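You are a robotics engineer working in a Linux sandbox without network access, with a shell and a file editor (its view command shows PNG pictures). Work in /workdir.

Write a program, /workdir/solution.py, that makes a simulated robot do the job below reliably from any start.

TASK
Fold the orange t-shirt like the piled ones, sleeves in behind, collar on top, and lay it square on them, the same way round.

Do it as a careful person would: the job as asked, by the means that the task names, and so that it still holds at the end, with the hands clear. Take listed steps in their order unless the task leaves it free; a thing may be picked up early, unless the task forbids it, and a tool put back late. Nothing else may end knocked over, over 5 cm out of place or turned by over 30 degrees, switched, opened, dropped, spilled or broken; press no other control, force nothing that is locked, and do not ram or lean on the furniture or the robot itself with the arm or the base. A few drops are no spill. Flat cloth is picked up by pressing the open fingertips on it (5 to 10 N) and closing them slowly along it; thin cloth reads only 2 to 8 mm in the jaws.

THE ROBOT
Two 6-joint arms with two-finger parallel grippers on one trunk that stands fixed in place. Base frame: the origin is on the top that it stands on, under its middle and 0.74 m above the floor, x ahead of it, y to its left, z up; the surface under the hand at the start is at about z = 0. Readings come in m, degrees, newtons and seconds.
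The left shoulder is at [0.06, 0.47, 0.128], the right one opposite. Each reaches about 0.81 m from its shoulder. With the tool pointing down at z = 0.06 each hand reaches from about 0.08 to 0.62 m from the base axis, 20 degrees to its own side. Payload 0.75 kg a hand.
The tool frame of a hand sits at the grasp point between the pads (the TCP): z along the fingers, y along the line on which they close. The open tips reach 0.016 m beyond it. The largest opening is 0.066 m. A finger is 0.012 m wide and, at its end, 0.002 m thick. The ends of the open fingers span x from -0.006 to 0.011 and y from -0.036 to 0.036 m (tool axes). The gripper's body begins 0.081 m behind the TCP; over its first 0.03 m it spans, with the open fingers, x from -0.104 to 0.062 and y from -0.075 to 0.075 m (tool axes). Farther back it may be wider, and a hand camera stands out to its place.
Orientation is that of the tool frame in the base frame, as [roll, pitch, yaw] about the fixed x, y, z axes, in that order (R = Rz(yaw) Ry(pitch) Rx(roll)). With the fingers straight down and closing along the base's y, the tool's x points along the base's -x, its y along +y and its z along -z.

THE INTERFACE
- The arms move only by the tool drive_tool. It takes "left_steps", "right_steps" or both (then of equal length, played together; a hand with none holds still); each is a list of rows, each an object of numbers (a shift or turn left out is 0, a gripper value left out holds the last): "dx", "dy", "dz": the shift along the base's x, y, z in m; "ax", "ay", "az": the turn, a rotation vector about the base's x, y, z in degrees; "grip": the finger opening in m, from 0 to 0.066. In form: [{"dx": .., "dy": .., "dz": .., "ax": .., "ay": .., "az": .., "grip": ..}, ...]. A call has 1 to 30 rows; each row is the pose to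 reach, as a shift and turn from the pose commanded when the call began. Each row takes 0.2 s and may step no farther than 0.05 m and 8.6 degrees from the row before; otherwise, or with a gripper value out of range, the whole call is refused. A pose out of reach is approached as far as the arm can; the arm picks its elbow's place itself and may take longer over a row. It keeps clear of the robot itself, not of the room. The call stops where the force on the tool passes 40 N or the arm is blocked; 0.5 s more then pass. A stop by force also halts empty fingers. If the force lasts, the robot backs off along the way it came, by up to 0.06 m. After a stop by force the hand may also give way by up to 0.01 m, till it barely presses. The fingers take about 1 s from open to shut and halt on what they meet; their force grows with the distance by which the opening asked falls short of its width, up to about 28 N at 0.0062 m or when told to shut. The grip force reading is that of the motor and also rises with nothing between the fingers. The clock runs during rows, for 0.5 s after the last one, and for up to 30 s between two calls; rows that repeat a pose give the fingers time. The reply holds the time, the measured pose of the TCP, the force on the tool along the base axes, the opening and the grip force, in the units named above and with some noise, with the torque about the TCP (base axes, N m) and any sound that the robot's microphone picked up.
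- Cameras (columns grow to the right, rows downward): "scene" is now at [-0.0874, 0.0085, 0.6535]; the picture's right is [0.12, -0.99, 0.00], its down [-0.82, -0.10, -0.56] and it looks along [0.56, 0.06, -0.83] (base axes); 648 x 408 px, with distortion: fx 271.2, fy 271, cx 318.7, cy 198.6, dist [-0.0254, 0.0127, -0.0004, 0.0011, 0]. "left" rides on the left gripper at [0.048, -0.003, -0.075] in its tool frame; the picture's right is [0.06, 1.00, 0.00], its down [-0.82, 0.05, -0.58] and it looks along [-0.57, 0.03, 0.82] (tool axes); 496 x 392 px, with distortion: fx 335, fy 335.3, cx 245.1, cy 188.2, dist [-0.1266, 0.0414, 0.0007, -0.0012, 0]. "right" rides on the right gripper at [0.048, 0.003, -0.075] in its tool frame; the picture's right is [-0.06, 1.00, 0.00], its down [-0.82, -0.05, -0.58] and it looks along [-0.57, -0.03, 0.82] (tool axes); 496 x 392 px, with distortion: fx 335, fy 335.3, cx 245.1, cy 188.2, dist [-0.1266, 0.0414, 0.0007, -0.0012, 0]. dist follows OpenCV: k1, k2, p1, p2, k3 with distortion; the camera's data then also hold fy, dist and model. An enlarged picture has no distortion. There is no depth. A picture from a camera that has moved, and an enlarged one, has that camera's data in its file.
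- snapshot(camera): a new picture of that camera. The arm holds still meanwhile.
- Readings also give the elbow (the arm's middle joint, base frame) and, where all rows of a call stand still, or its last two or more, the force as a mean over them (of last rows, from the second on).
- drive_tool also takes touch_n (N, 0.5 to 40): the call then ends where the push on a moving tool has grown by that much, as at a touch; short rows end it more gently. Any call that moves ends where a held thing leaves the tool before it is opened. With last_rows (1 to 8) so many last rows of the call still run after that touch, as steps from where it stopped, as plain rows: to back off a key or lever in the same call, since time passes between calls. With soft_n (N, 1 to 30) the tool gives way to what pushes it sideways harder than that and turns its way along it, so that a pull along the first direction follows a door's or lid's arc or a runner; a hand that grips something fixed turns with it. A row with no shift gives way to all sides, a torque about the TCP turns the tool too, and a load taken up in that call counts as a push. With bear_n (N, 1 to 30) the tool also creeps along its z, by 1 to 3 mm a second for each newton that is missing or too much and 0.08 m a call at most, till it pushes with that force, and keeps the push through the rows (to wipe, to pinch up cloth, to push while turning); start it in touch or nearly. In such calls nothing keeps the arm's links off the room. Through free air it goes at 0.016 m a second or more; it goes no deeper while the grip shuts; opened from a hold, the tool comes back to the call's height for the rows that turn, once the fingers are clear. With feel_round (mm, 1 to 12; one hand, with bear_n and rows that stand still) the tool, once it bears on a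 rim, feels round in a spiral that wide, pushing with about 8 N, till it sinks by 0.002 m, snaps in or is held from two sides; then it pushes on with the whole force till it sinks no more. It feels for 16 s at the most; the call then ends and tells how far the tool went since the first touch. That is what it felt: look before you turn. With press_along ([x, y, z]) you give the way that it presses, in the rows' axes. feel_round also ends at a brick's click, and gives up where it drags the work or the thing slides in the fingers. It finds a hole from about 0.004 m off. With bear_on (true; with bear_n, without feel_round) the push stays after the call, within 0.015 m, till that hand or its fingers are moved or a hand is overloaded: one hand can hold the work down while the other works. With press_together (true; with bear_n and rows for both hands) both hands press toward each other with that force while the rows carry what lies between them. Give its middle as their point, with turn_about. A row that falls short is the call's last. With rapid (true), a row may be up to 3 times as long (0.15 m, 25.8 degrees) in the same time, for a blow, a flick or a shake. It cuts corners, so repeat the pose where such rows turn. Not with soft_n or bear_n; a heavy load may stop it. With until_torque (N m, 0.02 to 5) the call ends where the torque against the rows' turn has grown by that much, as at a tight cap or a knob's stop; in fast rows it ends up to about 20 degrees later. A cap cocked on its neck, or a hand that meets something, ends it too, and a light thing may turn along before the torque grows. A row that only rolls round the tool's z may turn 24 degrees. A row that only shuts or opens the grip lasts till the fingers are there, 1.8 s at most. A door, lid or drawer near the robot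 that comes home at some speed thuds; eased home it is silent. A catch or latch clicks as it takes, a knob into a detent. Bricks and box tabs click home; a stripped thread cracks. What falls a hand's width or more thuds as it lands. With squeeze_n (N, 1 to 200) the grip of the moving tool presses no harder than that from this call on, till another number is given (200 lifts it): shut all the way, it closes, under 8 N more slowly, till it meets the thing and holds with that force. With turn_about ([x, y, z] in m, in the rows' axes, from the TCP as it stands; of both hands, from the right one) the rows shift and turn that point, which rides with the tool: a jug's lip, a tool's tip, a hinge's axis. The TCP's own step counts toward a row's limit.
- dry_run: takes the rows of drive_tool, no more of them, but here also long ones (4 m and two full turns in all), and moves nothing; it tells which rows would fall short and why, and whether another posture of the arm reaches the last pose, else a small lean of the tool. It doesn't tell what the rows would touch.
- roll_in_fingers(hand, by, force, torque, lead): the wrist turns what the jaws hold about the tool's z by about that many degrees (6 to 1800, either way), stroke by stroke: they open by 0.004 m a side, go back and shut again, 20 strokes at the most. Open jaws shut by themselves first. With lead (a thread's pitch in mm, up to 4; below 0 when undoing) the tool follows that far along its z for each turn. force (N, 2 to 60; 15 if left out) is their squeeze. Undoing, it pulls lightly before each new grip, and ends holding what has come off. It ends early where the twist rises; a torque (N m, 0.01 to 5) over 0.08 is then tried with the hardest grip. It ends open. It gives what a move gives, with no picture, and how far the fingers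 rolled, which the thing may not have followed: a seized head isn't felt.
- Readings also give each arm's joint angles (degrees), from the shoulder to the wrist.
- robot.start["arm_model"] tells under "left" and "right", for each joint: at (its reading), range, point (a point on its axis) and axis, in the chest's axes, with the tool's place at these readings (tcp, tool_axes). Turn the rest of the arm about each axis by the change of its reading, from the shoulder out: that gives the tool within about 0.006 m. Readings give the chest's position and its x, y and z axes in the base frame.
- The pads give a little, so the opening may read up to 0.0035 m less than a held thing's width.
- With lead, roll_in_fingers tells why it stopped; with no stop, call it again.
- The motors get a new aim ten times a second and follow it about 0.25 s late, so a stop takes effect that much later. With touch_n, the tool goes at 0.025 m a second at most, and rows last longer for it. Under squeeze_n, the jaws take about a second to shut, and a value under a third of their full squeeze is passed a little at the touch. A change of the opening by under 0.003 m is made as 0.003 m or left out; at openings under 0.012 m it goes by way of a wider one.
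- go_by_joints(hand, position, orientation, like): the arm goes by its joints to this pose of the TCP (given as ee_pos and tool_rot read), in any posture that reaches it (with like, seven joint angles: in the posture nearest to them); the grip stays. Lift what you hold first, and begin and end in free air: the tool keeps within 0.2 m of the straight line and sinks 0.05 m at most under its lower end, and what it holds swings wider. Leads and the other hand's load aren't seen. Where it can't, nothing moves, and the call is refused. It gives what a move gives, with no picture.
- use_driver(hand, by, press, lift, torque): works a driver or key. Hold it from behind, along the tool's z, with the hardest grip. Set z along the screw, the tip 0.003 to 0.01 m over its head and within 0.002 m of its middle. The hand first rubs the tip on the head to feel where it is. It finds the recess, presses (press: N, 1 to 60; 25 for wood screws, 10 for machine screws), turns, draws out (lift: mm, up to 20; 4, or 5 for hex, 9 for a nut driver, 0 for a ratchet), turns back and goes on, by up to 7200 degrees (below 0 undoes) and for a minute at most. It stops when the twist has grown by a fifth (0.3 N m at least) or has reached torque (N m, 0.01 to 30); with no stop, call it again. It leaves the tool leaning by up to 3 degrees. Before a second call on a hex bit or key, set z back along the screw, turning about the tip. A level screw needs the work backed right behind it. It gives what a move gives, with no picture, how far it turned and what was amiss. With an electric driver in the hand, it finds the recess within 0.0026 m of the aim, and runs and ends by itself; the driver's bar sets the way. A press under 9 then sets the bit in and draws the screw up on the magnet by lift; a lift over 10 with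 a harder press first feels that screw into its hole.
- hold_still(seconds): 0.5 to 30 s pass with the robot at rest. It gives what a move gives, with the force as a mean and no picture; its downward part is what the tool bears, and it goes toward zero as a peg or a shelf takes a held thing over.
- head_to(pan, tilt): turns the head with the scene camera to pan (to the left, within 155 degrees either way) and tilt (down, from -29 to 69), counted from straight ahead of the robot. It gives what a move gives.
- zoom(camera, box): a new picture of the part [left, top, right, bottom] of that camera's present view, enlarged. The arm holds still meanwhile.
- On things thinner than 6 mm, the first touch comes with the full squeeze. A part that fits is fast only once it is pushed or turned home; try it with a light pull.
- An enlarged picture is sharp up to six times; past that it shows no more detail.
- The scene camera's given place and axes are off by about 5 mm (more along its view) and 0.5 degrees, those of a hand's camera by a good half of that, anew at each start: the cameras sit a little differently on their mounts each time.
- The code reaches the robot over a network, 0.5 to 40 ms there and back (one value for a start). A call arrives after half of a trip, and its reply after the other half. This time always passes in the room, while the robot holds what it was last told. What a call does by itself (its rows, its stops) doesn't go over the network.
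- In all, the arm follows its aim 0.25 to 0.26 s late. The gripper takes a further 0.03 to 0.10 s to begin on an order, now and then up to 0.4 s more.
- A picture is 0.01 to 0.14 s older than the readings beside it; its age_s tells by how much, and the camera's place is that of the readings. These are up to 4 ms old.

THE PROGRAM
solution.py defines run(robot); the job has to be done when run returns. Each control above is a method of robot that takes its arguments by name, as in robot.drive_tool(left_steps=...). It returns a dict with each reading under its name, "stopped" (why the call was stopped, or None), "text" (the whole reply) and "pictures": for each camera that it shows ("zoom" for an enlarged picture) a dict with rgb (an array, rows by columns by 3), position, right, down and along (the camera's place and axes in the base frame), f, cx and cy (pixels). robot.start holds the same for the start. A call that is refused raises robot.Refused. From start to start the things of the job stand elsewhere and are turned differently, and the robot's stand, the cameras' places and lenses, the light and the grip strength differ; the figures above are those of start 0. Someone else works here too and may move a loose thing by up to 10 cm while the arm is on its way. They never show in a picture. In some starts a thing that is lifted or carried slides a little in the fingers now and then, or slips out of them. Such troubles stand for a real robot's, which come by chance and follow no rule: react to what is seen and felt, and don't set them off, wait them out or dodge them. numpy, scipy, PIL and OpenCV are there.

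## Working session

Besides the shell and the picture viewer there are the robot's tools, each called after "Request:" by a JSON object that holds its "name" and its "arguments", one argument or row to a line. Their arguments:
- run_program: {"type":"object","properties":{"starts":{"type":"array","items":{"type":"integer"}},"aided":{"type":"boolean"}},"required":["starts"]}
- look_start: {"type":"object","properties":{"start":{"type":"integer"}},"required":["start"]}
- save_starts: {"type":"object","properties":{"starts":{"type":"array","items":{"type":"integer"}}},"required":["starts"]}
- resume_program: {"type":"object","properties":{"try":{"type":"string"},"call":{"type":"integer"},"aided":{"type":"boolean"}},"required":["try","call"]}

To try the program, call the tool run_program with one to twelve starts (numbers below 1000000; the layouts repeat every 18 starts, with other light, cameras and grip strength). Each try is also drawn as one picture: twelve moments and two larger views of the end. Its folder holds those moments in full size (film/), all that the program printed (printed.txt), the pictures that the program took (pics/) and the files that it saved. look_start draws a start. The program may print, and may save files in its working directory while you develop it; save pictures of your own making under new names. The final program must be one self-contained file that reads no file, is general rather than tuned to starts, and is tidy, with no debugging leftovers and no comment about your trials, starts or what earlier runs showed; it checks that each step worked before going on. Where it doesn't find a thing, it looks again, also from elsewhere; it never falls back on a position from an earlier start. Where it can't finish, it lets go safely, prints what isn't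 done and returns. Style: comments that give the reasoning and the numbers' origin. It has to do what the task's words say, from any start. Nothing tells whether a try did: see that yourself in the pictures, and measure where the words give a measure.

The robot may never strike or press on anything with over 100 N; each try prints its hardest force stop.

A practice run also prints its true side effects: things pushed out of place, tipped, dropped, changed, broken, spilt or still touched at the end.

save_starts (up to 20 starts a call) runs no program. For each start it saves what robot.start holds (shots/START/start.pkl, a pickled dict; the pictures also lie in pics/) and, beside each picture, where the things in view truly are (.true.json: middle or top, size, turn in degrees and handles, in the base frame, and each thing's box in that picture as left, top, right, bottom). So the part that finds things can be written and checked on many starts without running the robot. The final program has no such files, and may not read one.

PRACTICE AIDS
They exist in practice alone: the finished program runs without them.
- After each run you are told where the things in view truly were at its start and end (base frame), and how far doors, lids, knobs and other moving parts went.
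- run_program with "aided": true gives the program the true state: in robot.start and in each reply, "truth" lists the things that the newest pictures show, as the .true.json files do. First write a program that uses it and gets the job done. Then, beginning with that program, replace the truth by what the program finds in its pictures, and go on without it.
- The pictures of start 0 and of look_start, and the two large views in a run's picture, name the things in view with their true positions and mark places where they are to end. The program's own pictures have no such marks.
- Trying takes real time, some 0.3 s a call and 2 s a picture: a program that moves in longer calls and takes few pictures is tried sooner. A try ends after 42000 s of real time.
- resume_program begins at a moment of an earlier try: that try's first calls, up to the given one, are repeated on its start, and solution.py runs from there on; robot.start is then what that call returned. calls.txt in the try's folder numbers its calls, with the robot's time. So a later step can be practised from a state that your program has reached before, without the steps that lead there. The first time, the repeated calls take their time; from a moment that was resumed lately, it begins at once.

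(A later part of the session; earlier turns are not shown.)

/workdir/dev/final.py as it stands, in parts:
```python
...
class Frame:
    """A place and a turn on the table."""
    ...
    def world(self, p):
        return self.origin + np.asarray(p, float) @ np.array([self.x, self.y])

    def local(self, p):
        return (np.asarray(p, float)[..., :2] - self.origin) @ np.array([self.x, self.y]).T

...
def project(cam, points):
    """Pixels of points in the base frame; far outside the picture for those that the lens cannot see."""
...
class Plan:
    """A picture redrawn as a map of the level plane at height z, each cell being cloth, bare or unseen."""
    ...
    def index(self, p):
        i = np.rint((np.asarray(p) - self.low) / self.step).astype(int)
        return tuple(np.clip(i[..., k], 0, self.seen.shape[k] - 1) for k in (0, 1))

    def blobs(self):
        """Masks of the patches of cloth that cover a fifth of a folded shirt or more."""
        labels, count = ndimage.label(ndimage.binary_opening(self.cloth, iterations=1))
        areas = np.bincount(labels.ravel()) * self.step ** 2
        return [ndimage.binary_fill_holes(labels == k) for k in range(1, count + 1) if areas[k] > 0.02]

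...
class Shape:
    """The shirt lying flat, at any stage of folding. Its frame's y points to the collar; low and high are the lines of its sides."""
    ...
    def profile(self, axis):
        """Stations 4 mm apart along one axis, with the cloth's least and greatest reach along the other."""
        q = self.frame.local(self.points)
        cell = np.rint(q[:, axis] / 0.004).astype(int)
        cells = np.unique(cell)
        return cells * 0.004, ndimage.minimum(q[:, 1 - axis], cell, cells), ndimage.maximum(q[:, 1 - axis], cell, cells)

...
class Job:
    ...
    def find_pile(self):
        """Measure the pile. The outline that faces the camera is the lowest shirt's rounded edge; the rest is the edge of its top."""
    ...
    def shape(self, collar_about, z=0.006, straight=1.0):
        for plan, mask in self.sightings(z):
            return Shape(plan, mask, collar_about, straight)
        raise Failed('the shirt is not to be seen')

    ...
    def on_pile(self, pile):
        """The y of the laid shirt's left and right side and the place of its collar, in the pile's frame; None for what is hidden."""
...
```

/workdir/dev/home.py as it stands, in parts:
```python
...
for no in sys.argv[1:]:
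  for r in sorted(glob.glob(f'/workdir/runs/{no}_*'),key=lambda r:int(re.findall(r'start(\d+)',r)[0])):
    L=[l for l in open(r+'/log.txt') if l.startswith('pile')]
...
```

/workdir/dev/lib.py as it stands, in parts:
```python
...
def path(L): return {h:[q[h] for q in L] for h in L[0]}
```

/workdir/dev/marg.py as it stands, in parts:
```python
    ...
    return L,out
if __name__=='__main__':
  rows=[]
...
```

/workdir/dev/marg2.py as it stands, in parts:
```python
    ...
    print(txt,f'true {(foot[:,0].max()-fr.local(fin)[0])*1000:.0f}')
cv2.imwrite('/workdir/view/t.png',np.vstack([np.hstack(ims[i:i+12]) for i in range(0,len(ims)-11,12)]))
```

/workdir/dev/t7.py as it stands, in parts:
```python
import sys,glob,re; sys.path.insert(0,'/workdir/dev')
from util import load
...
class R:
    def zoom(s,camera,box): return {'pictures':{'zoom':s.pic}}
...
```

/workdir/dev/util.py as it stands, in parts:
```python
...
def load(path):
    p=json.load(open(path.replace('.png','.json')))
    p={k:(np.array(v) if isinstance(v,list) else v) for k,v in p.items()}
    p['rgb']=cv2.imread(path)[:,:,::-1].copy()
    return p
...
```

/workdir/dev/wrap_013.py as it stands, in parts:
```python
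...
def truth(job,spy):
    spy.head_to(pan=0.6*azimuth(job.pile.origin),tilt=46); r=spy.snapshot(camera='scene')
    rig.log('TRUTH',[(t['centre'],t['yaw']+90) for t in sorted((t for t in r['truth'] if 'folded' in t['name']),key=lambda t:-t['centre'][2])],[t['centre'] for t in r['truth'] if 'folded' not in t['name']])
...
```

View /workdir/runs/021_start112/film.png

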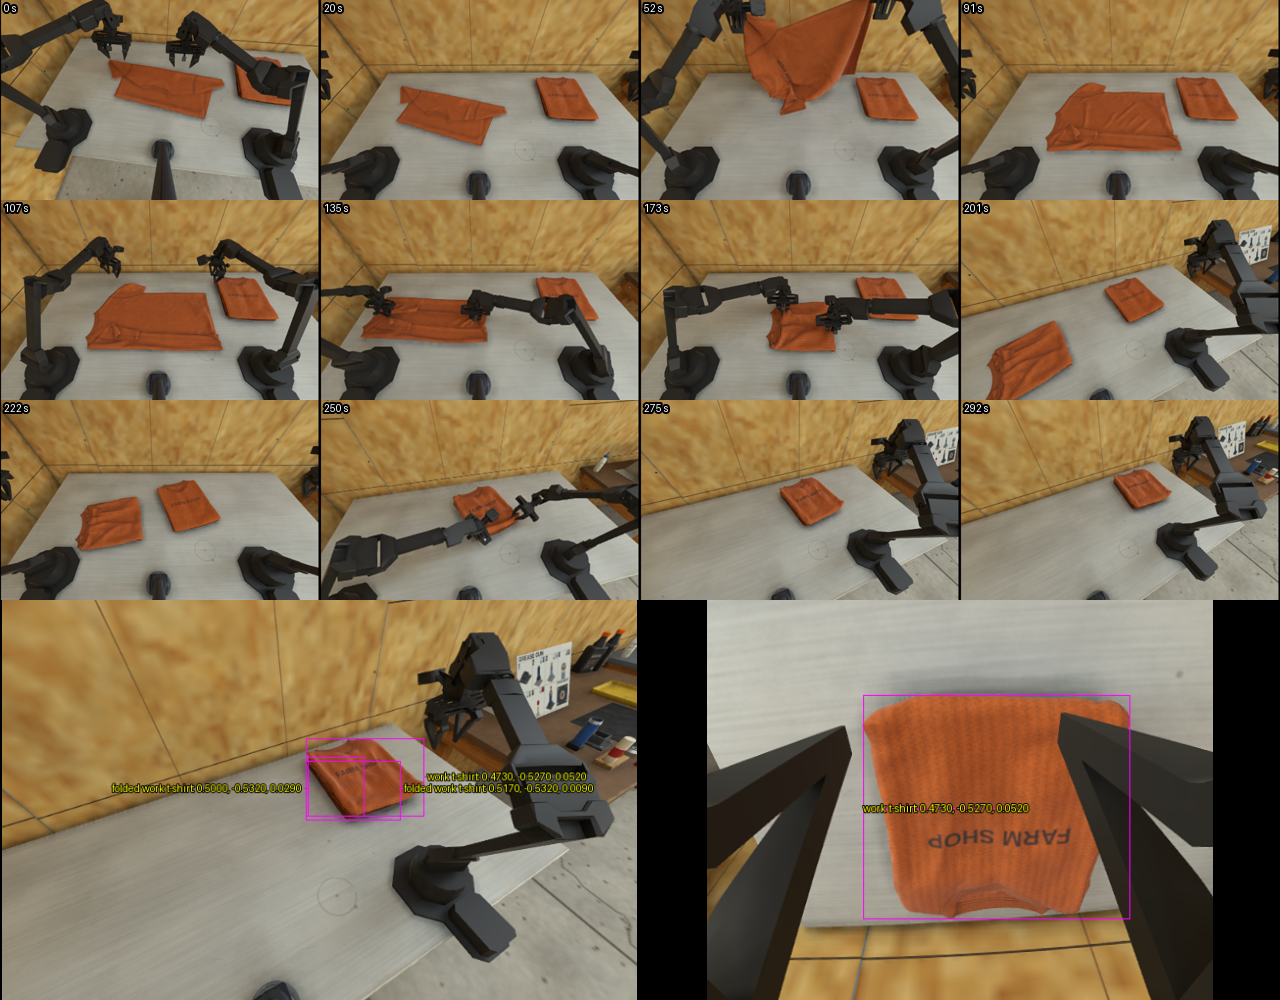

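```bash
cd /workdir && for n in 113 115 117 120 122; do echo == $n; ls -la --time-style=full-iso runs/021_start$n runs/021_start$n/pics | tail -4; cat runs/021_start$n/printed.txt; done; for n in 112 114 116 118 119 121 123; do ls -la --time-style=full-iso runs/021_start$n/pics | sed -n '4p;$p'; done; dmesg 2>/dev/null | tail -5; cat /sys/fs/cgroup/memory.events /sys/fs/cgroup/memory.peak /sys/fs/cgroup/memory.max 2>/dev/null; df -h /workdir
```

```text
== 113
-rw-r--r-- 1 agent agent    273 1970-01-01 00:00:00.000000000 +0000 196_right.json
-rw-r--r-- 1 agent agent 231096 1970-01-01 00:00:00.000000000 +0000 196_right.png
-rw-r--r-- 1 agent agent    278 1970-01-01 00:00:00.000000000 +0000 204_scene.json
-rw-r--r-- 1 agent agent 425177 1970-01-01 00:00:00.000000000 +0000 204_scene.png
== 115
-rw-r--r-- 1 agent agent    276 1970-01-01 00:00:00.000000000 +0000 179_right.json
-rw-r--r-- 1 agent agent 254621 1970-01-01 00:00:00.000000000 +0000 179_right.png
-rw-r--r-- 1 agent agent    276 1970-01-01 00:00:00.000000000 +0000 187_scene.json
-rw-r--r-- 1 agent agent 400732 1970-01-01 00:00:00.000000000 +0000 187_scene.png
== 117
-rw-r--r-- 1 agent agent    276 1970-01-01 00:00:00.000000000 +0000 197_right.json
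-rw-r--r-- 1 agent agent 227719 1970-01-01 00:00:00.000000000 +0000 197_right.png
-rw-r--r-- 1 agent agent    275 1970-01-01 00:00:00.000000000 +0000 205_scene.json
-rw-r--r-- 1 agent agent 408792 1970-01-01 00:00:00.000000000 +0000 205_scene.png
== 120
-rw-r--r-- 1 agent agent    277 1970-01-01 00:00:00.000000000 +0000 193_right.json
-rw-r--r-- 1 agent agent 259732 1970-01-01 00:00:00.000000000 +0000 193_right.png
-rw-r--r-- 1 agent agent    277 1970-01-01 00:00:00.000000000 +0000 201_scene.json
-rw-r--r-- 1 agent agent 372751 1970-01-01 00:00:00.000000000 +0000 201_scene.png
== 122
-rw-r--r-- 1 agent agent    279 1970-01-01 00:00:00.000000000 +0000 211_left.json
-rw-r--r-- 1 agent agent 223362 1970-01-01 00:00:00.000000000 +0000 211_left.png
-rw-r--r-- 1 agent agent    278 1970-01-01 00:00:00.000000000 +0000 212_right.json
-rw-r--r-- 1 agent agent 244551 1970-01-01 00:00:00.000000000 +0000 212_right.png
-rw-r--r-- 1 agent agent    275 1970-01-01 00:00:00.000000000 +0000 000_left.json
-rw-r--r-- 1 agent agent 398384 1970-01-01 00:00:00.000000000 +0000 232_scene.png
-rw-r--r-- 1 agent agent    274 1970-01-01 00:00:00.000000000 +0000 000_left.json
-rw-r--r-- 1 agent agent 344356 1970-01-01 00:00:00.000000000 +0000 227_scene.png
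-rw-r--r-- 1 agent agent    276 1970-01-01 00:00:00.000000000 +0000 000_left.json
-rw-r--r-- 1 agent agent 331242 1970-01-01 00:00:00.000000000 +0000 232_scene.png
-rw-r--r-- 1 agent agent    277 1970-01-01 00:00:00.000000000 +0000 000_left.json
-rw-r--r-- 1 agent agent 441433 1970-01-01 00:00:00.000000000 +0000 254_scene.png
-rw-r--r-- 1 agent agent    275 1970-01-01 00:00:00.000000000 +0000 000_left.json
-rw-r--r-- 1 agent agent 434710 1970-01-01 00:00:00.000000000 +0000 274_scene.png
-rw-r--r-- 1 agent agent    276 1970-01-01 00:00:00.000000000 +0000 000_left.json
-rw-r--r-- 1 agent agent 384355 1970-01-01 00:00:00.000000000 +0000 275_scene.png
-rw-r--r-- 1 agent agent    274 1970-01-01 00:00:00.000000000 +0000 000_left.json
-rw-r--r-- 1 agent agent 380010 1970-01-01 00:00:00.000000000 +0000 222_scene.png
Filesystem      Size  Used Avail Use% Mounted on
/dev/vda        252G  5.4G   76G   7% /
```

```bash
cd /workdir && python - <<'EOF'
import cv2,glob,numpy as np
ims=[]
for n in (113,115,117,120,122):
    fs=sorted(glob.glob(f'runs/021_start{n}/pics/*.png')); print(n,[f.split('/')[-1][:-4] for f in fs[-9:]])
    f=[f for f in fs if 'scene' in f][-1]; im=cv2.resize(cv2.imread(f),(648,408)); cv2.putText(im,f'{n} {f[-13:]}',(5,20),0,0.7,(255,0,0),2); ims.append(im)
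ims.append(cv2.resize(cv2.imread(fs[-1]),(648,408)))
cv2.imwrite('view/a.png',np.vstack([np.hstack(ims[i:i+2]) for i in (0,2,4)]))
for n in (112,114,116,118,119,121,123):
    fs=sorted(glob.glob(f'runs/021_start{n}/pics/*.png')); print(n,[f.split('/')[-1][:-4] for f in fs[-20:]])
EOF
```

```text
113 ['185_scene', '187_scene', '189_scene', '191_scene', '192_left', '193_right', '195_left', '196_right', '204_scene']
115 ['168_scene', '170_scene', '172_scene', '174_scene', '175_left', '176_right', '178_left', '179_right', '187_scene']
117 ['186_scene', '188_scene', '190_scene', '192_scene', '193_left', '194_right', '196_left', '197_right', '205_scene']
120 ['182_scene', '184_scene', '186_scene', '188_scene', '189_left', '190_right', '192_left', '193_right', '201_scene']
122 ['193_scene', '201_scene', '203_scene', '205_scene', '207_scene', '208_left', '209_right', '211_left', '212_right']
112 ['168_scene', '170_scene', '179_scene', '181_scene', '183_scene', '185_scene', '186_left', '187_right', '189_left', '190_right', '197_scene', '200_left', '201_right', '203_zoom', '209_zoom', '211_scene', '213_scene', '222_scene', '224_scene', '232_scene']
114 ['159_scene', '161_scene', '170_scene', '172_scene', '174_scene', '176_scene', '177_left', '178_right', '180_left', '181_right', '189_scene', '192_left', '193_right', '195_zoom', '201_zoom', '206_scene', '208_scene', '218_scene', '220_scene', '227_scene']
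116 ['172_scene', '174_scene', '176_scene', '178_scene', '179_left', '180_right', '182_left', '183_right', '190_scene', '193_left', '194_right', '196_zoom', '202_zoom', '204_scene', '206_scene', '213_scene', '215_scene', '223_scene', '225_scene', '232_scene']
118 ['187_scene', '189_scene', '191_scene', '193_scene', '194_left', '195_right', '197_left', '198_right', '206_scene', '209_left', '210_right', '212_zoom', '218_zoom', '220_scene', '222_scene', '235_scene', '237_scene', '244_scene', '246_scene', '254_scene']
119 ['209_scene', '211_scene', '213_scene', '215_scene', '216_left', '217_right', '219_left', '220_right', '227_scene', '230_left', '231_right', '233_zoom', '239_zoom', '241_scene', '243_scene', '255_scene', '257_scene', '264_scene', '266_scene', '274_scene']
121 ['195_left', '196_right', '205_scene', '208_left', '209_right', '211_zoom', '217_zoom', '219_scene', '221_scene', '228_scene', '230_scene', '237_scene', '239_scene', '247_scene', '249_scene', '256_scene', '258_scene', '266_scene', '268_scene', '275_scene']
123 ['156_scene', '158_scene', '166_scene', '168_scene', '170_scene', '172_scene', '173_left', '174_right', '176_left', '177_right', '186_scene', '189_left', '190_right', '192_zoom', '198_zoom', '200_scene', '202_scene', '211_scene', '213_scene', '222_scene']
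```

View /workdir/view/a.png

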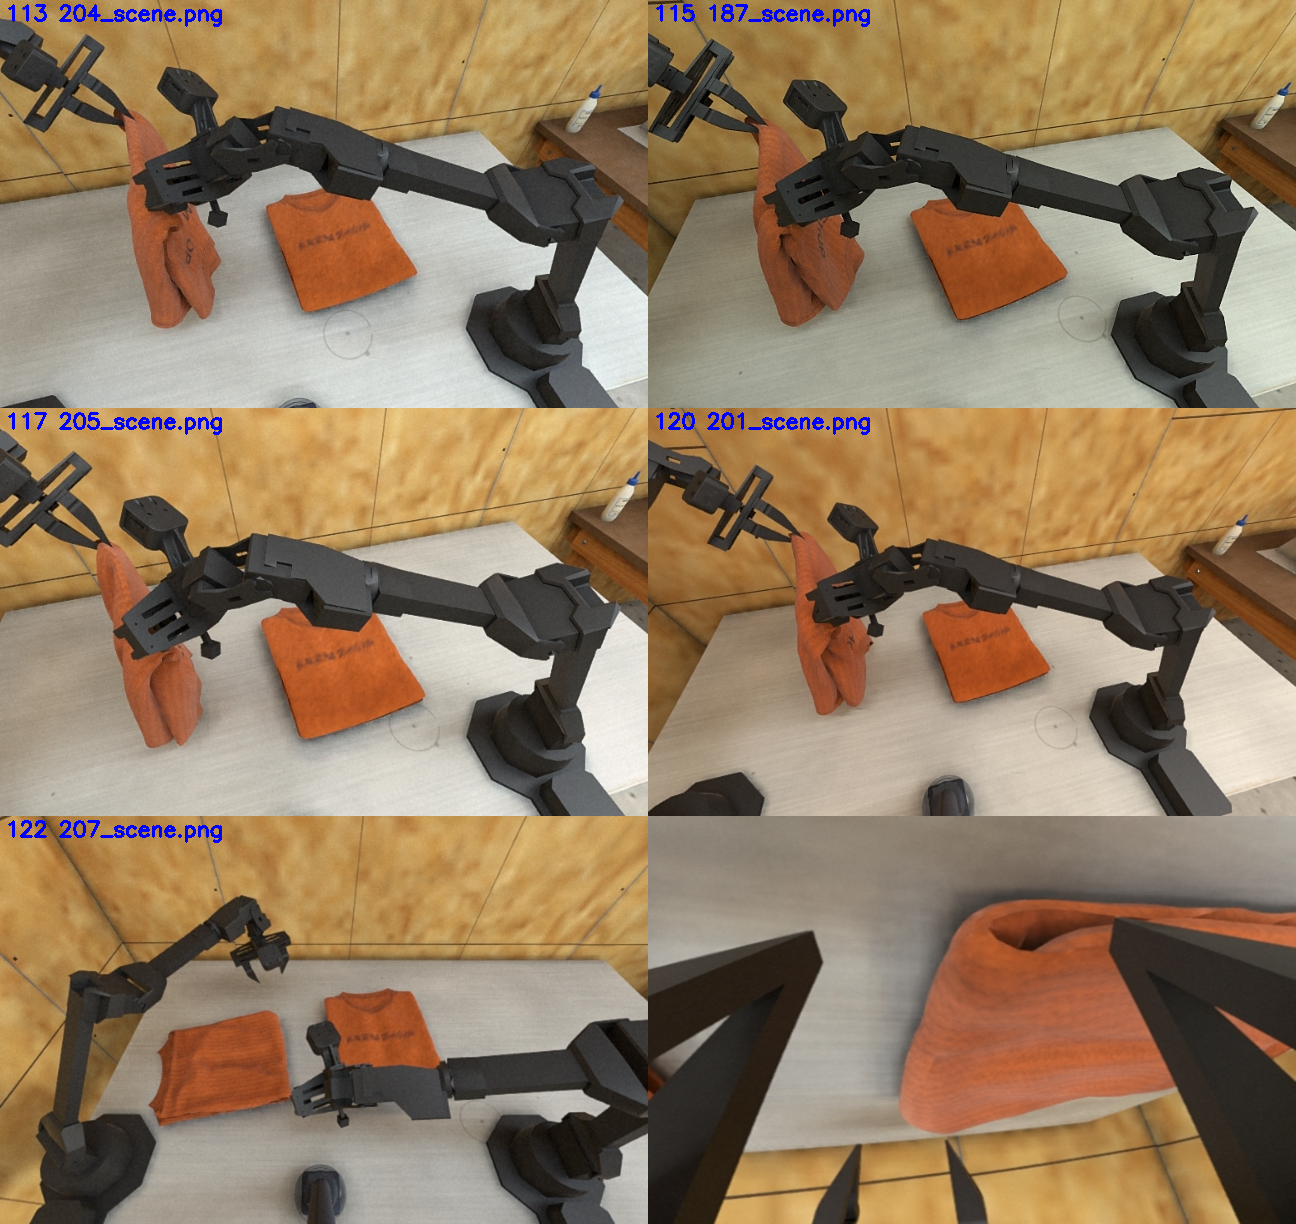

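```bash
cd /workdir && python - <<'EOF'
import re
L=[l.split() for l in open('runs/021_start112/calls.txt')]
t=0
for l in L:
    try: n,tt,name=int(l[0]),float(l[1]),l[3]
    except: print(l); continue
    if tt-t>3.0 or 160<n<190: print(n,tt,name,round(tt-t,1))
    t=tt
EOF
cat > dev/endv.py <<'EOF'
import sys,glob,re
sys.path.insert(0,'/workdir/dev')
from util import *
import final as sol
# endv.py runno [starts]: the program's last zoom of the laid shirt, as taken
no=sys.argv[1]; ims=[]
for r in sorted(glob.glob(f'/workdir/runs/{no}_*'),key=lambda r:int(re.findall(r'start(\d+)',r)[0])):
    n=re.findall(r'start(\d+)',r)[0]
    if len(sys.argv)>2 and n not in sys.argv[2].split(','): continue
    fs=sorted(glob.glob(r+'/pics/*zoom.png'))
    if not fs: continue
    im=cv2.imread(fs[-1]); H,W=im.shape[:2]; im=cv2.resize(im[:,W//2-H*6//10:W//2+H*6//10],(492,410)); cv2.putText(im,f'{n} ({len(fs)-1} lay)',(5,20),0,0.7,(255,0,0),2); ims.append(im)
while len(ims)%3: ims.append(np.zeros_like(ims[0]))
cv2.imwrite('/workdir/view/e.png',np.vstack([np.hstack(ims[i:i+3]) for i in range(0,len(ims),3)]))
EOF
python dev/endv.py 021
```

```text
6 9.3 drive_tool 3.0
11 17.9 drive_tool 3.7
16 23.8 drive_tool 3.6
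39 51.7 drive_tool 5.0
40 55.4 drive_tool 3.7
55 74.2 drive_tool 6.5
56 77.3 hold_still 3.1
57 82.0 drive_tool 4.7
63 91.1 drive_tool 3.4
88 117.6 drive_tool 3.3
93 124.2 drive_tool 3.3
102 138.5 drive_tool 3.8
107 144.2 drive_tool 3.5
119 155.2 drive_tool 3.5
121 159.5 drive_tool 4.2
128 168.9 drive_tool 4.3
131 173.0 drive_tool 3.1
136 182.9 drive_tool 4.2
141 188.9 drive_tool 3.5
145 195.0 drive_tool 3.1
147 199.7 drive_tool 3.4
150 204.3 drive_tool 3.5
155 212.7 drive_tool 4.1
157 217.6 drive_tool 3.5
161 220.1 snapshot 0.0
162 221.5 head_to 1.4
163 221.6 snapshot 0.1
164 226.3 drive_tool 4.7
165 226.3 snapshot 0.0
166 226.4 snapshot 0.1
167 226.5 snapshot 0.1
168 227.6 drive_tool 1.1
169 227.7 snapshot 0.1
170 227.7 snapshot 0.0
171 229.5 drive_tool 1.8
172 230.4 drive_tool 0.9
173 231.7 drive_tool 1.3
174 233.1 drive_tool 1.4
175 236.5 drive_tool 3.4
176 237.7 head_to 1.2
177 237.7 snapshot 0.0
178 242.5 drive_tool 4.8
179 247.2 drive_tool 4.7
180 247.3 snapshot 0.1
181 247.3 snapshot 0.0
182 248.5 drive_tool 1.2
183 248.5 zoom 0.0
184 250.5 drive_tool 2.0
185 251.4 drive_tool 0.9
186 252.3 drive_tool 0.9
187 256.3 drive_tool 4.0
188 256.3 zoom 0.0
189 257.4 head_to 1.1
191 261.2 drive_tool 3.7
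202 278.0 drive_tool 3.2
207 286.2 drive_tool 4.1
209 290.7 drive_tool 3.1
```

View /workdir/view/e.png

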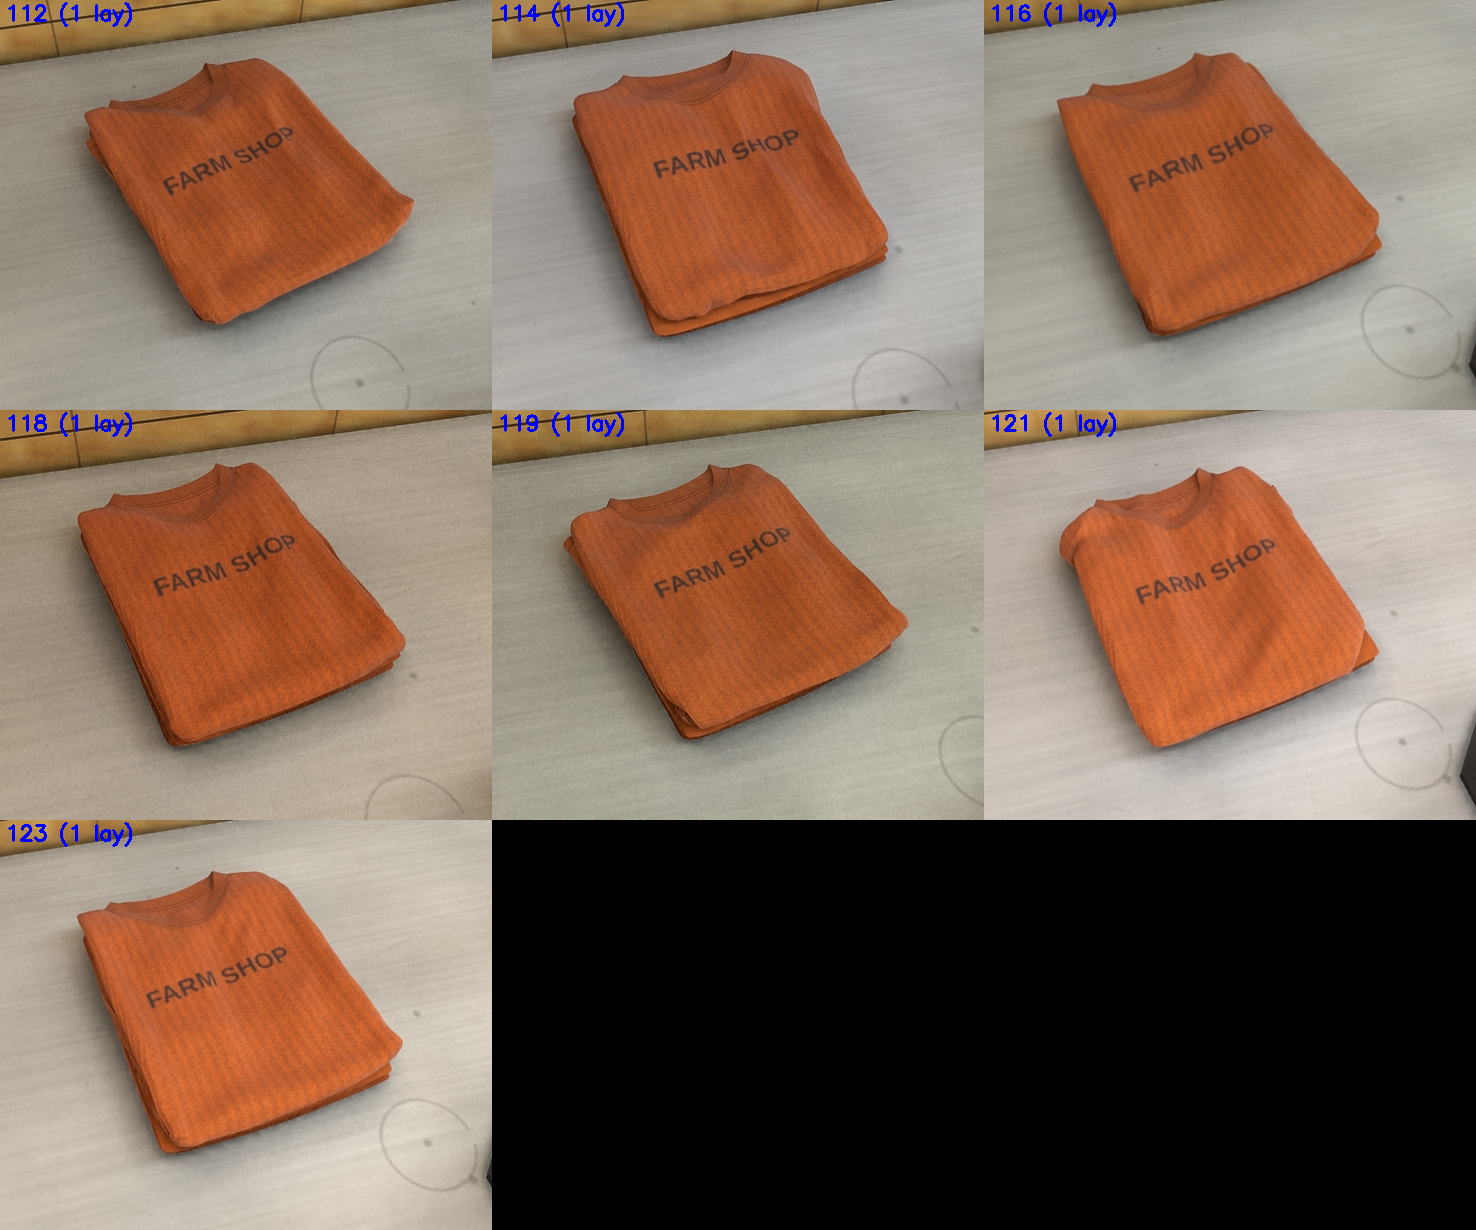

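```bash
cd /workdir && cat > dev/judge.py <<'EOF'
import sys,glob,re
sys.path.insert(0,'/workdir/dev')
from util import *
import final as sol
# judge.py runno [starts]: laid shirt redrawn in the frame of the pile as measured before laying; tolerance lines
class R:
    def head_to(s,**k): pass
    def snapshot(s,camera): return {'pictures':{camera:s.pic}}
    def zoom(s,camera,box): return {'pictures':{'zoom':s.pic}}
def pile_of(r):
    fs=sorted(glob.glob(r+'/pics/*.png')); k=[i for i,f in enumerate(fs) if 'zoom' in f]
    if not k: return None
    names=[f.split('_')[-1][:-4] for f in fs]
    j=max(i for i in range(k[0]) if names[i:i+5]==['scene','scene','scene','left','right'])
    job=sol.Job.__new__(sol.Job); job.robot=R(); job.view={}; job.pile=sol.Frame((0.39,-0.16),11); job.pile_top=sol.PILE_TOP
    job.robot.pic=load(fs[j]); job.find_pile(); return job,fs,k,j
if __name__=='__main__':
  no=sys.argv[1]; ims=[]
  for r in sorted(glob.glob(f'/workdir/runs/{no}_*'),key=lambda r:int(re.findall(r'start(\d+)',r)[0])):
    n=re.findall(r'start(\d+)',r)[0]
    if len(sys.argv)>2 and n not in sys.argv[2].split(','): continue
    got=pile_of(r)
    if not got: continue
    job,fs,k,j=got; pile=job.top_shirt; out=[]
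    for i in k:
        job.robot.pic=load(fs[i]); l,rr,c=job.on_pile(pile); out.append(str(np.round([np.nan if l is None else l,np.nan if rr is None else rr,*((np.nan,np.nan) if c is None else c)],3)))
    print(n,np.round(pile.origin,3),round(pile.angle,1),*out)
    cam=load(fs[k[-1]]); res=0.00095
    X,Y=np.meshgrid(np.arange(0.22,-0.24,-res),np.arange(0.2,-0.2,-res),indexing='ij')
    uv=np.nan_to_num(project(cam,np.dstack([pile.world(np.stack([X,Y],-1)),np.full_like(X,0.058)])),nan=-10).astype(np.float32)
    im=cv2.remap(cam['rgb'],uv[...,0],uv[...,1],cv2.INTER_CUBIC)[:,:,::-1].copy()
    o=np.array([((0.2-y)/res,(0.22-x)/res) for x,y in sol.PILED]).astype(np.int32); cv2.polylines(im,[o],True,(255,0,0),1)
    for y in(-0.168,0,0.168): im[::5,int((0.2-y)/res)]=(0,255,255)
    cv2.putText(im,n,(5,20),0,0.7,(255,0,0),2); ims.append(im)
  while len(ims)%4: ims.append(np.zeros_like(ims[0]))
  cv2.imwrite('/workdir/view/t.png',np.vstack([np.hstack(ims[i:i+4]) for i in range(0,len(ims),4)]))
EOF
python dev/judge.py 021
cat > dev/truth.py <<'EOF'
import sys,re,ast,numpy as np
sys.path.insert(0,'/workdir/dev'); import final as sol
# truth.py file: end truth (pasted from the tool's reply) in the top piled shirt's frame
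for l in open(sys.argv[1]):
    n,rest=l.split(':',1); v=[float(x) for x in re.findall(r'-?\d+\.?\d*',rest)]
    P=np.array(v[:18]).reshape(6,3); f=sol.Frame(v[19:21],v[22]+90)
    q=np.round(f.local(P),3); print(n,'middle',q[0],'neck',q[5],'hem',q[1],q[2],'cuffs',q[3],q[4],'z',P[1:5,2],'open',v[18])
EOF
cat > dev/tr021.txt <<'EOF'
112: [0.473, -0.527, 0.052], [[0.624, -0.446, 0.049], [0.612, -0.623, 0.046], [0.563, -0.594, 0.056], [0.55, -0.464, 0.057]], [0.652, -0.526, 0.041], 29% [0.5, -0.532, 0.029], -93.0
114: [0.44, -0.571, 0.054], [[0.586, -0.492, 0.049], [0.564, -0.699, 0.042], [0.533, -0.637, 0.053], [0.516, -0.541, 0.049]], [0.614, -0.588, 0.041], 29% [0.453, -0.562, 0.029], -91.0
116: [0.392, -0.587, 0.053], [[0.543, -0.548, 0.044], [0.535, -0.662, 0.048], [0.472, -0.619, 0.059], [0.479, -0.492, 0.051]], [0.573, -0.586, 0.041], 28% [0.411, -0.594, 0.029], -90.0
118: [0.421, -0.581, 0.053], [[0.579, -0.533, 0.046], [0.553, -0.689, 0.047], [0.494, -0.613, 0.044], [0.454, -0.514, 0.048]], [0.604, -0.602, 0.041], 29% [0.439, -0.585, 0.029], -95.0
119: [0.442, -0.675, 0.053], [[0.611, -0.572, 0.044], [0.557, -0.785, 0.044], [0.526, -0.731, 0.063], [0.511, -0.623, 0.044]], [0.62, -0.706, 0.041], 29% [0.461, -0.677, 0.029], -96.0
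121: [0.366, -0.63, 0.053], [[0.502, -0.599, 0.051], [0.466, -0.715, 0.061], [0.449, -0.702, 0.049], [0.463, -0.541, 0.05]], [0.545, -0.639, 0.041], 28% [0.388, -0.639, 0.029], -92.0
123: [0.381, -0.633, 0.052], [[0.541, -0.603, 0.044], [0.475, -0.771, 0.051], [0.435, -0.763, 0.061], [0.457, -0.609, 0.044]], [0.557, -0.681, 0.041], 29% [0.396, -0.632, 0.029], -110.0
EOF
python dev/truth.py dev/tr021.txt
```

```text
112 [ 0.422 -0.16 ] 16.5 [ 0.146 -0.142  0.156  0.014] [ 0.147 -0.143  0.153  0.018]
114 [ 0.397 -0.154] 8.6 [ 0.141 -0.169  0.16  -0.022] [ 0.141 -0.169  0.16  -0.022]
116 [ 0.388 -0.162] 9.2 [ 0.149 -0.129  0.164  0.01 ] [ 0.149 -0.129  0.164  0.01 ]
118 [ 0.421 -0.147] 11.6 [ 0.141 -0.132  0.166  0.002] [ 0.141 -0.133  0.166  0.002]
119 [ 0.427 -0.146] 16.0 [ 0.152 -0.146  0.165 -0.002] [ 0.152 -0.148  0.163 -0.002]
121 [ 0.396 -0.164] 9.3 [ 0.147 -0.144  0.157  0.006] [ 0.152 -0.143  0.155  0.01 ]
123 [ 0.381 -0.162] 7.0 [ 0.14  -0.149  0.166  0.006] [ 0.141 -0.148  0.166  0.01 ]
112 middle [-0.027  0.004] neck [0.151 0.014] hem [0.119 0.092] [ 0.117 -0.085] cuffs [ 0.066 -0.059] [0.046 0.071] z [0.049 0.046 0.056 0.057] open 29.0
114 middle [-0.013 -0.009] neck [ 0.161 -0.023] hem [0.132 0.072] [ 0.113 -0.135] cuffs [ 0.081 -0.074] [0.063 0.022] z [0.049 0.042 0.053 0.049] open 29.0
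116 middle [-0.019  0.007] neck [0.162 0.008] hem [0.132 0.046] [ 0.124 -0.068] cuffs [ 0.061 -0.025] [0.068 0.102] z [0.044 0.048 0.059 0.051] open 28.0
118 middle [-0.018  0.002] neck [ 0.166 -0.003] hem [0.135 0.064] [ 0.123 -0.094] cuffs [ 0.057 -0.023] [0.009 0.072] z [0.046 0.047 0.044 0.048] open 29.0
119 middle [-0.019  0.   ] neck [ 0.161 -0.012] hem [0.138 0.12 ] [ 0.107 -0.097] cuffs [ 0.07  -0.047] [0.044 0.059] z [0.044 0.044 0.063 0.044] open 29.0
121 middle [-0.022  0.008] neck [0.157 0.005] hem [0.113 0.044] [ 0.081 -0.073] cuffs [ 0.063 -0.061] [0.072 0.101] z [0.051 0.061 0.049 0.05 ] open 28.0
123 middle [-0.014 -0.006] neck [0.168 0.009] hem [0.126 0.077] [ 0.122 -0.104] cuffs [ 0.081 -0.11 ] [0.049 0.042] z [0.044 0.051 0.061 0.044] open 29.0
```

View /workdir/view/t.png

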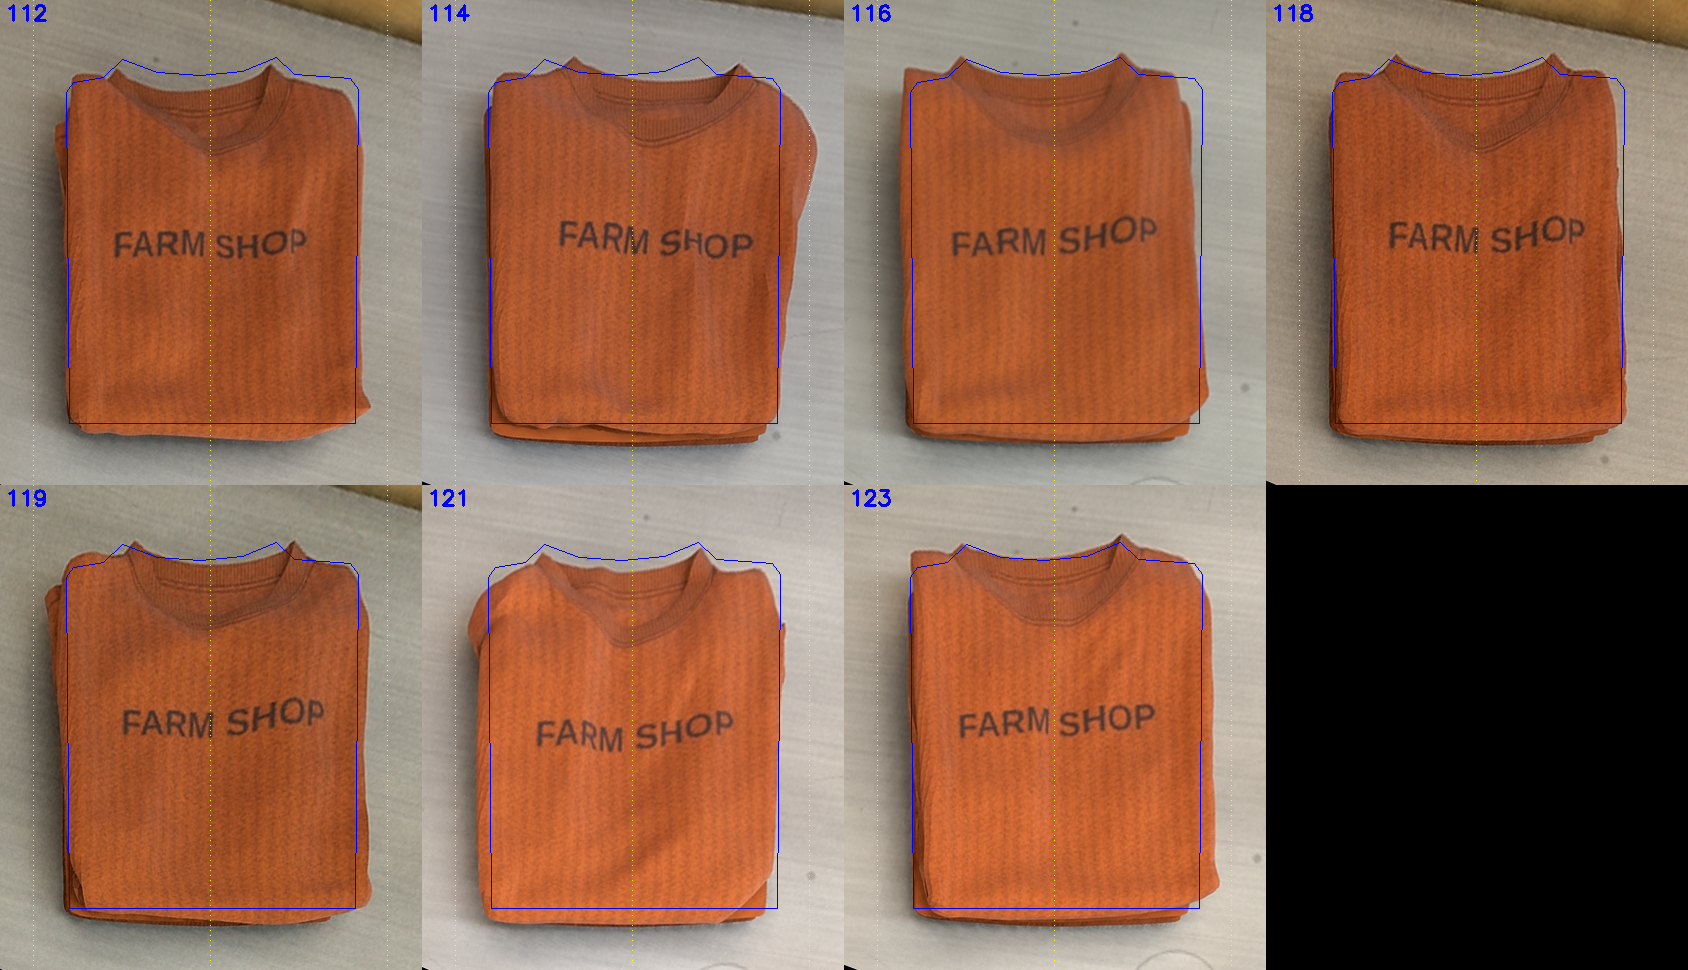

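```bash
cd /workdir && cat > dev/pk.py <<'EOF'
import sys,glob,re
sys.path.insert(0,'/workdir/dev')
from util import *
import final as sol
# pk.py runno: the packet just before it is lifted, from above, with its measures
no=sys.argv[1]; ims=[]
for r in sorted(glob.glob(f'/workdir/runs/{no}_*'),key=lambda r:int(re.findall(r'start(\d+)',r)[0])):
    n=re.findall(r'start(\d+)',r)[0]
    fs=sorted(glob.glob(r+'/pics/*.png')); names=[f.split('_')[-1][:-4] for f in fs]
    end=names.index('zoom') if 'zoom' in names else len(names)
    j=max(i for i in range(end) if names[i:i+5]==['scene','scene','scene','left','right'])
    cam=load(fs[j+1]); plan=sol.Plan(cam,0.012)
    b=max(plan.blobs(),key=lambda b:plan.xy[b][:,1].mean())
    try: s=sol.Shape(plan,b,103,1.0)
    except Exception as e: print(n,e); continue
    y,lo,hi=s.profile(1); k=(y>s.collar[1]-0.11)&(y<s.collar[1]-0.05); k2=(y>s.foot+0.02)&(y<s.foot+0.08)
    print(n,'len %.3f'%s.length,'near %.3f far %.3f'%(s.collar[0]-np.median(lo[k]),np.median(hi[k])-s.collar[0]),'top w %.3f'%np.median(hi[k]-lo[k]),'foot w %.3f'%np.median(hi[k2]-lo[k2]),'frame',np.round(s.frame.origin,3),round(s.frame.angle,1))
    res=0.001; Yv,Xv=np.meshgrid(np.arange(0.22,-0.22,-res),np.arange(-0.2,0.2,res),indexing='ij')
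    uv=np.nan_to_num(project(cam,np.dstack([s.frame.world(np.stack([Xv,Yv],-1)),np.full_like(Xv,0.012)])),nan=-10).astype(np.float32)
    im=cv2.remap(cam['rgb'],uv[...,0],uv[...,1],cv2.INTER_CUBIC)[:,:,::-1].copy(); cv2.putText(im,n,(5,20),0,0.7,(255,0,0),2); ims.append(im)
while len(ims)%4: ims.append(np.zeros_like(ims[0]))
cv2.imwrite('/workdir/view/p.png',np.vstack([np.hstack(ims[i:i+4]) for i in range(0,len(ims),4)]))
EOF
python dev/pk.py 020; python dev/pk.py 021
```

```text
100 len 0.341 near 0.133 far 0.147 top w 0.280 foot w 0.289 frame [0.307 0.252] 14.1
101 len 0.350 near 0.140 far 0.123 top w 0.263 foot w 0.269 frame [0.31  0.258] 14.7
102 len 0.344 near 0.138 far 0.134 top w 0.271 foot w 0.298 frame [0.305 0.252] 14.3
103 len 0.345 near 0.133 far 0.142 top w 0.275 foot w 0.284 frame [0.306 0.255] 13.2
104 len 0.343 near 0.145 far 0.133 top w 0.279 foot w 0.291 frame [0.304 0.249] 14.3
105 len 0.351 near 0.143 far 0.141 top w 0.283 foot w 0.301 frame [0.308 0.256] 12.5
106 len 0.342 near 0.149 far 0.141 top w 0.289 foot w 0.301 frame [0.302 0.26 ] 13.9
107 len 0.341 near 0.135 far 0.149 top w 0.283 foot w 0.289 frame [0.308 0.249] 14.5
108 len 0.348 near 0.135 far 0.132 top w 0.266 foot w 0.293 frame [0.305 0.26 ] 12.8
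109 len 0.353 near 0.135 far 0.151 top w 0.286 foot w 0.299 frame [0.312 0.258] 13.6
110 len 0.352 near 0.135 far 0.141 top w 0.277 foot w 0.298 frame [0.309 0.245] 12.7
111 len 0.351 near 0.135 far 0.146 top w 0.281 foot w 0.294 frame [0.312 0.257] 14.5
112 len 0.342 near 0.144 far 0.139 top w 0.284 foot w 0.293 frame [0.301 0.251] 13.7
113 len 0.351 near 0.130 far 0.163 top w 0.291 foot w 0.303 frame [0.306 0.249] 15.3
114 len 0.348 near 0.146 far 0.136 top w 0.281 foot w 0.308 frame [0.305 0.255] 12.7
115 len 0.348 near 0.143 far 0.134 top w 0.276 foot w 0.296 frame [0.307 0.262] 13.7
116 len 0.354 near 0.143 far 0.134 top w 0.277 foot w 0.305 frame [0.308 0.258] 14.0
117 len 0.341 near 0.134 far 0.163 top w 0.298 foot w 0.300 frame [0.301 0.242] 14.7
118 len 0.350 near 0.135 far 0.161 top w 0.296 foot w 0.286 frame [0.31  0.254] 15.0
119 len 0.345 near 0.142 far 0.142 top w 0.284 foot w 0.306 frame [0.308 0.253] 14.9
120 len 0.352 near 0.140 far 0.140 top w 0.281 foot w 0.295 frame [0.309 0.254] 14.1
121 len 0.329 near 0.131 far 0.161 top w 0.292 foot w 0.294 frame [0.311 0.251] 11.9
122 len 0.343 near 0.139 far 0.141 top w 0.280 foot w 0.302 frame [0.307 0.249] 15.0
123 len 0.350 near 0.132 far 0.140 top w 0.271 foot w 0.294 frame [0.304 0.256] 12.8
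```

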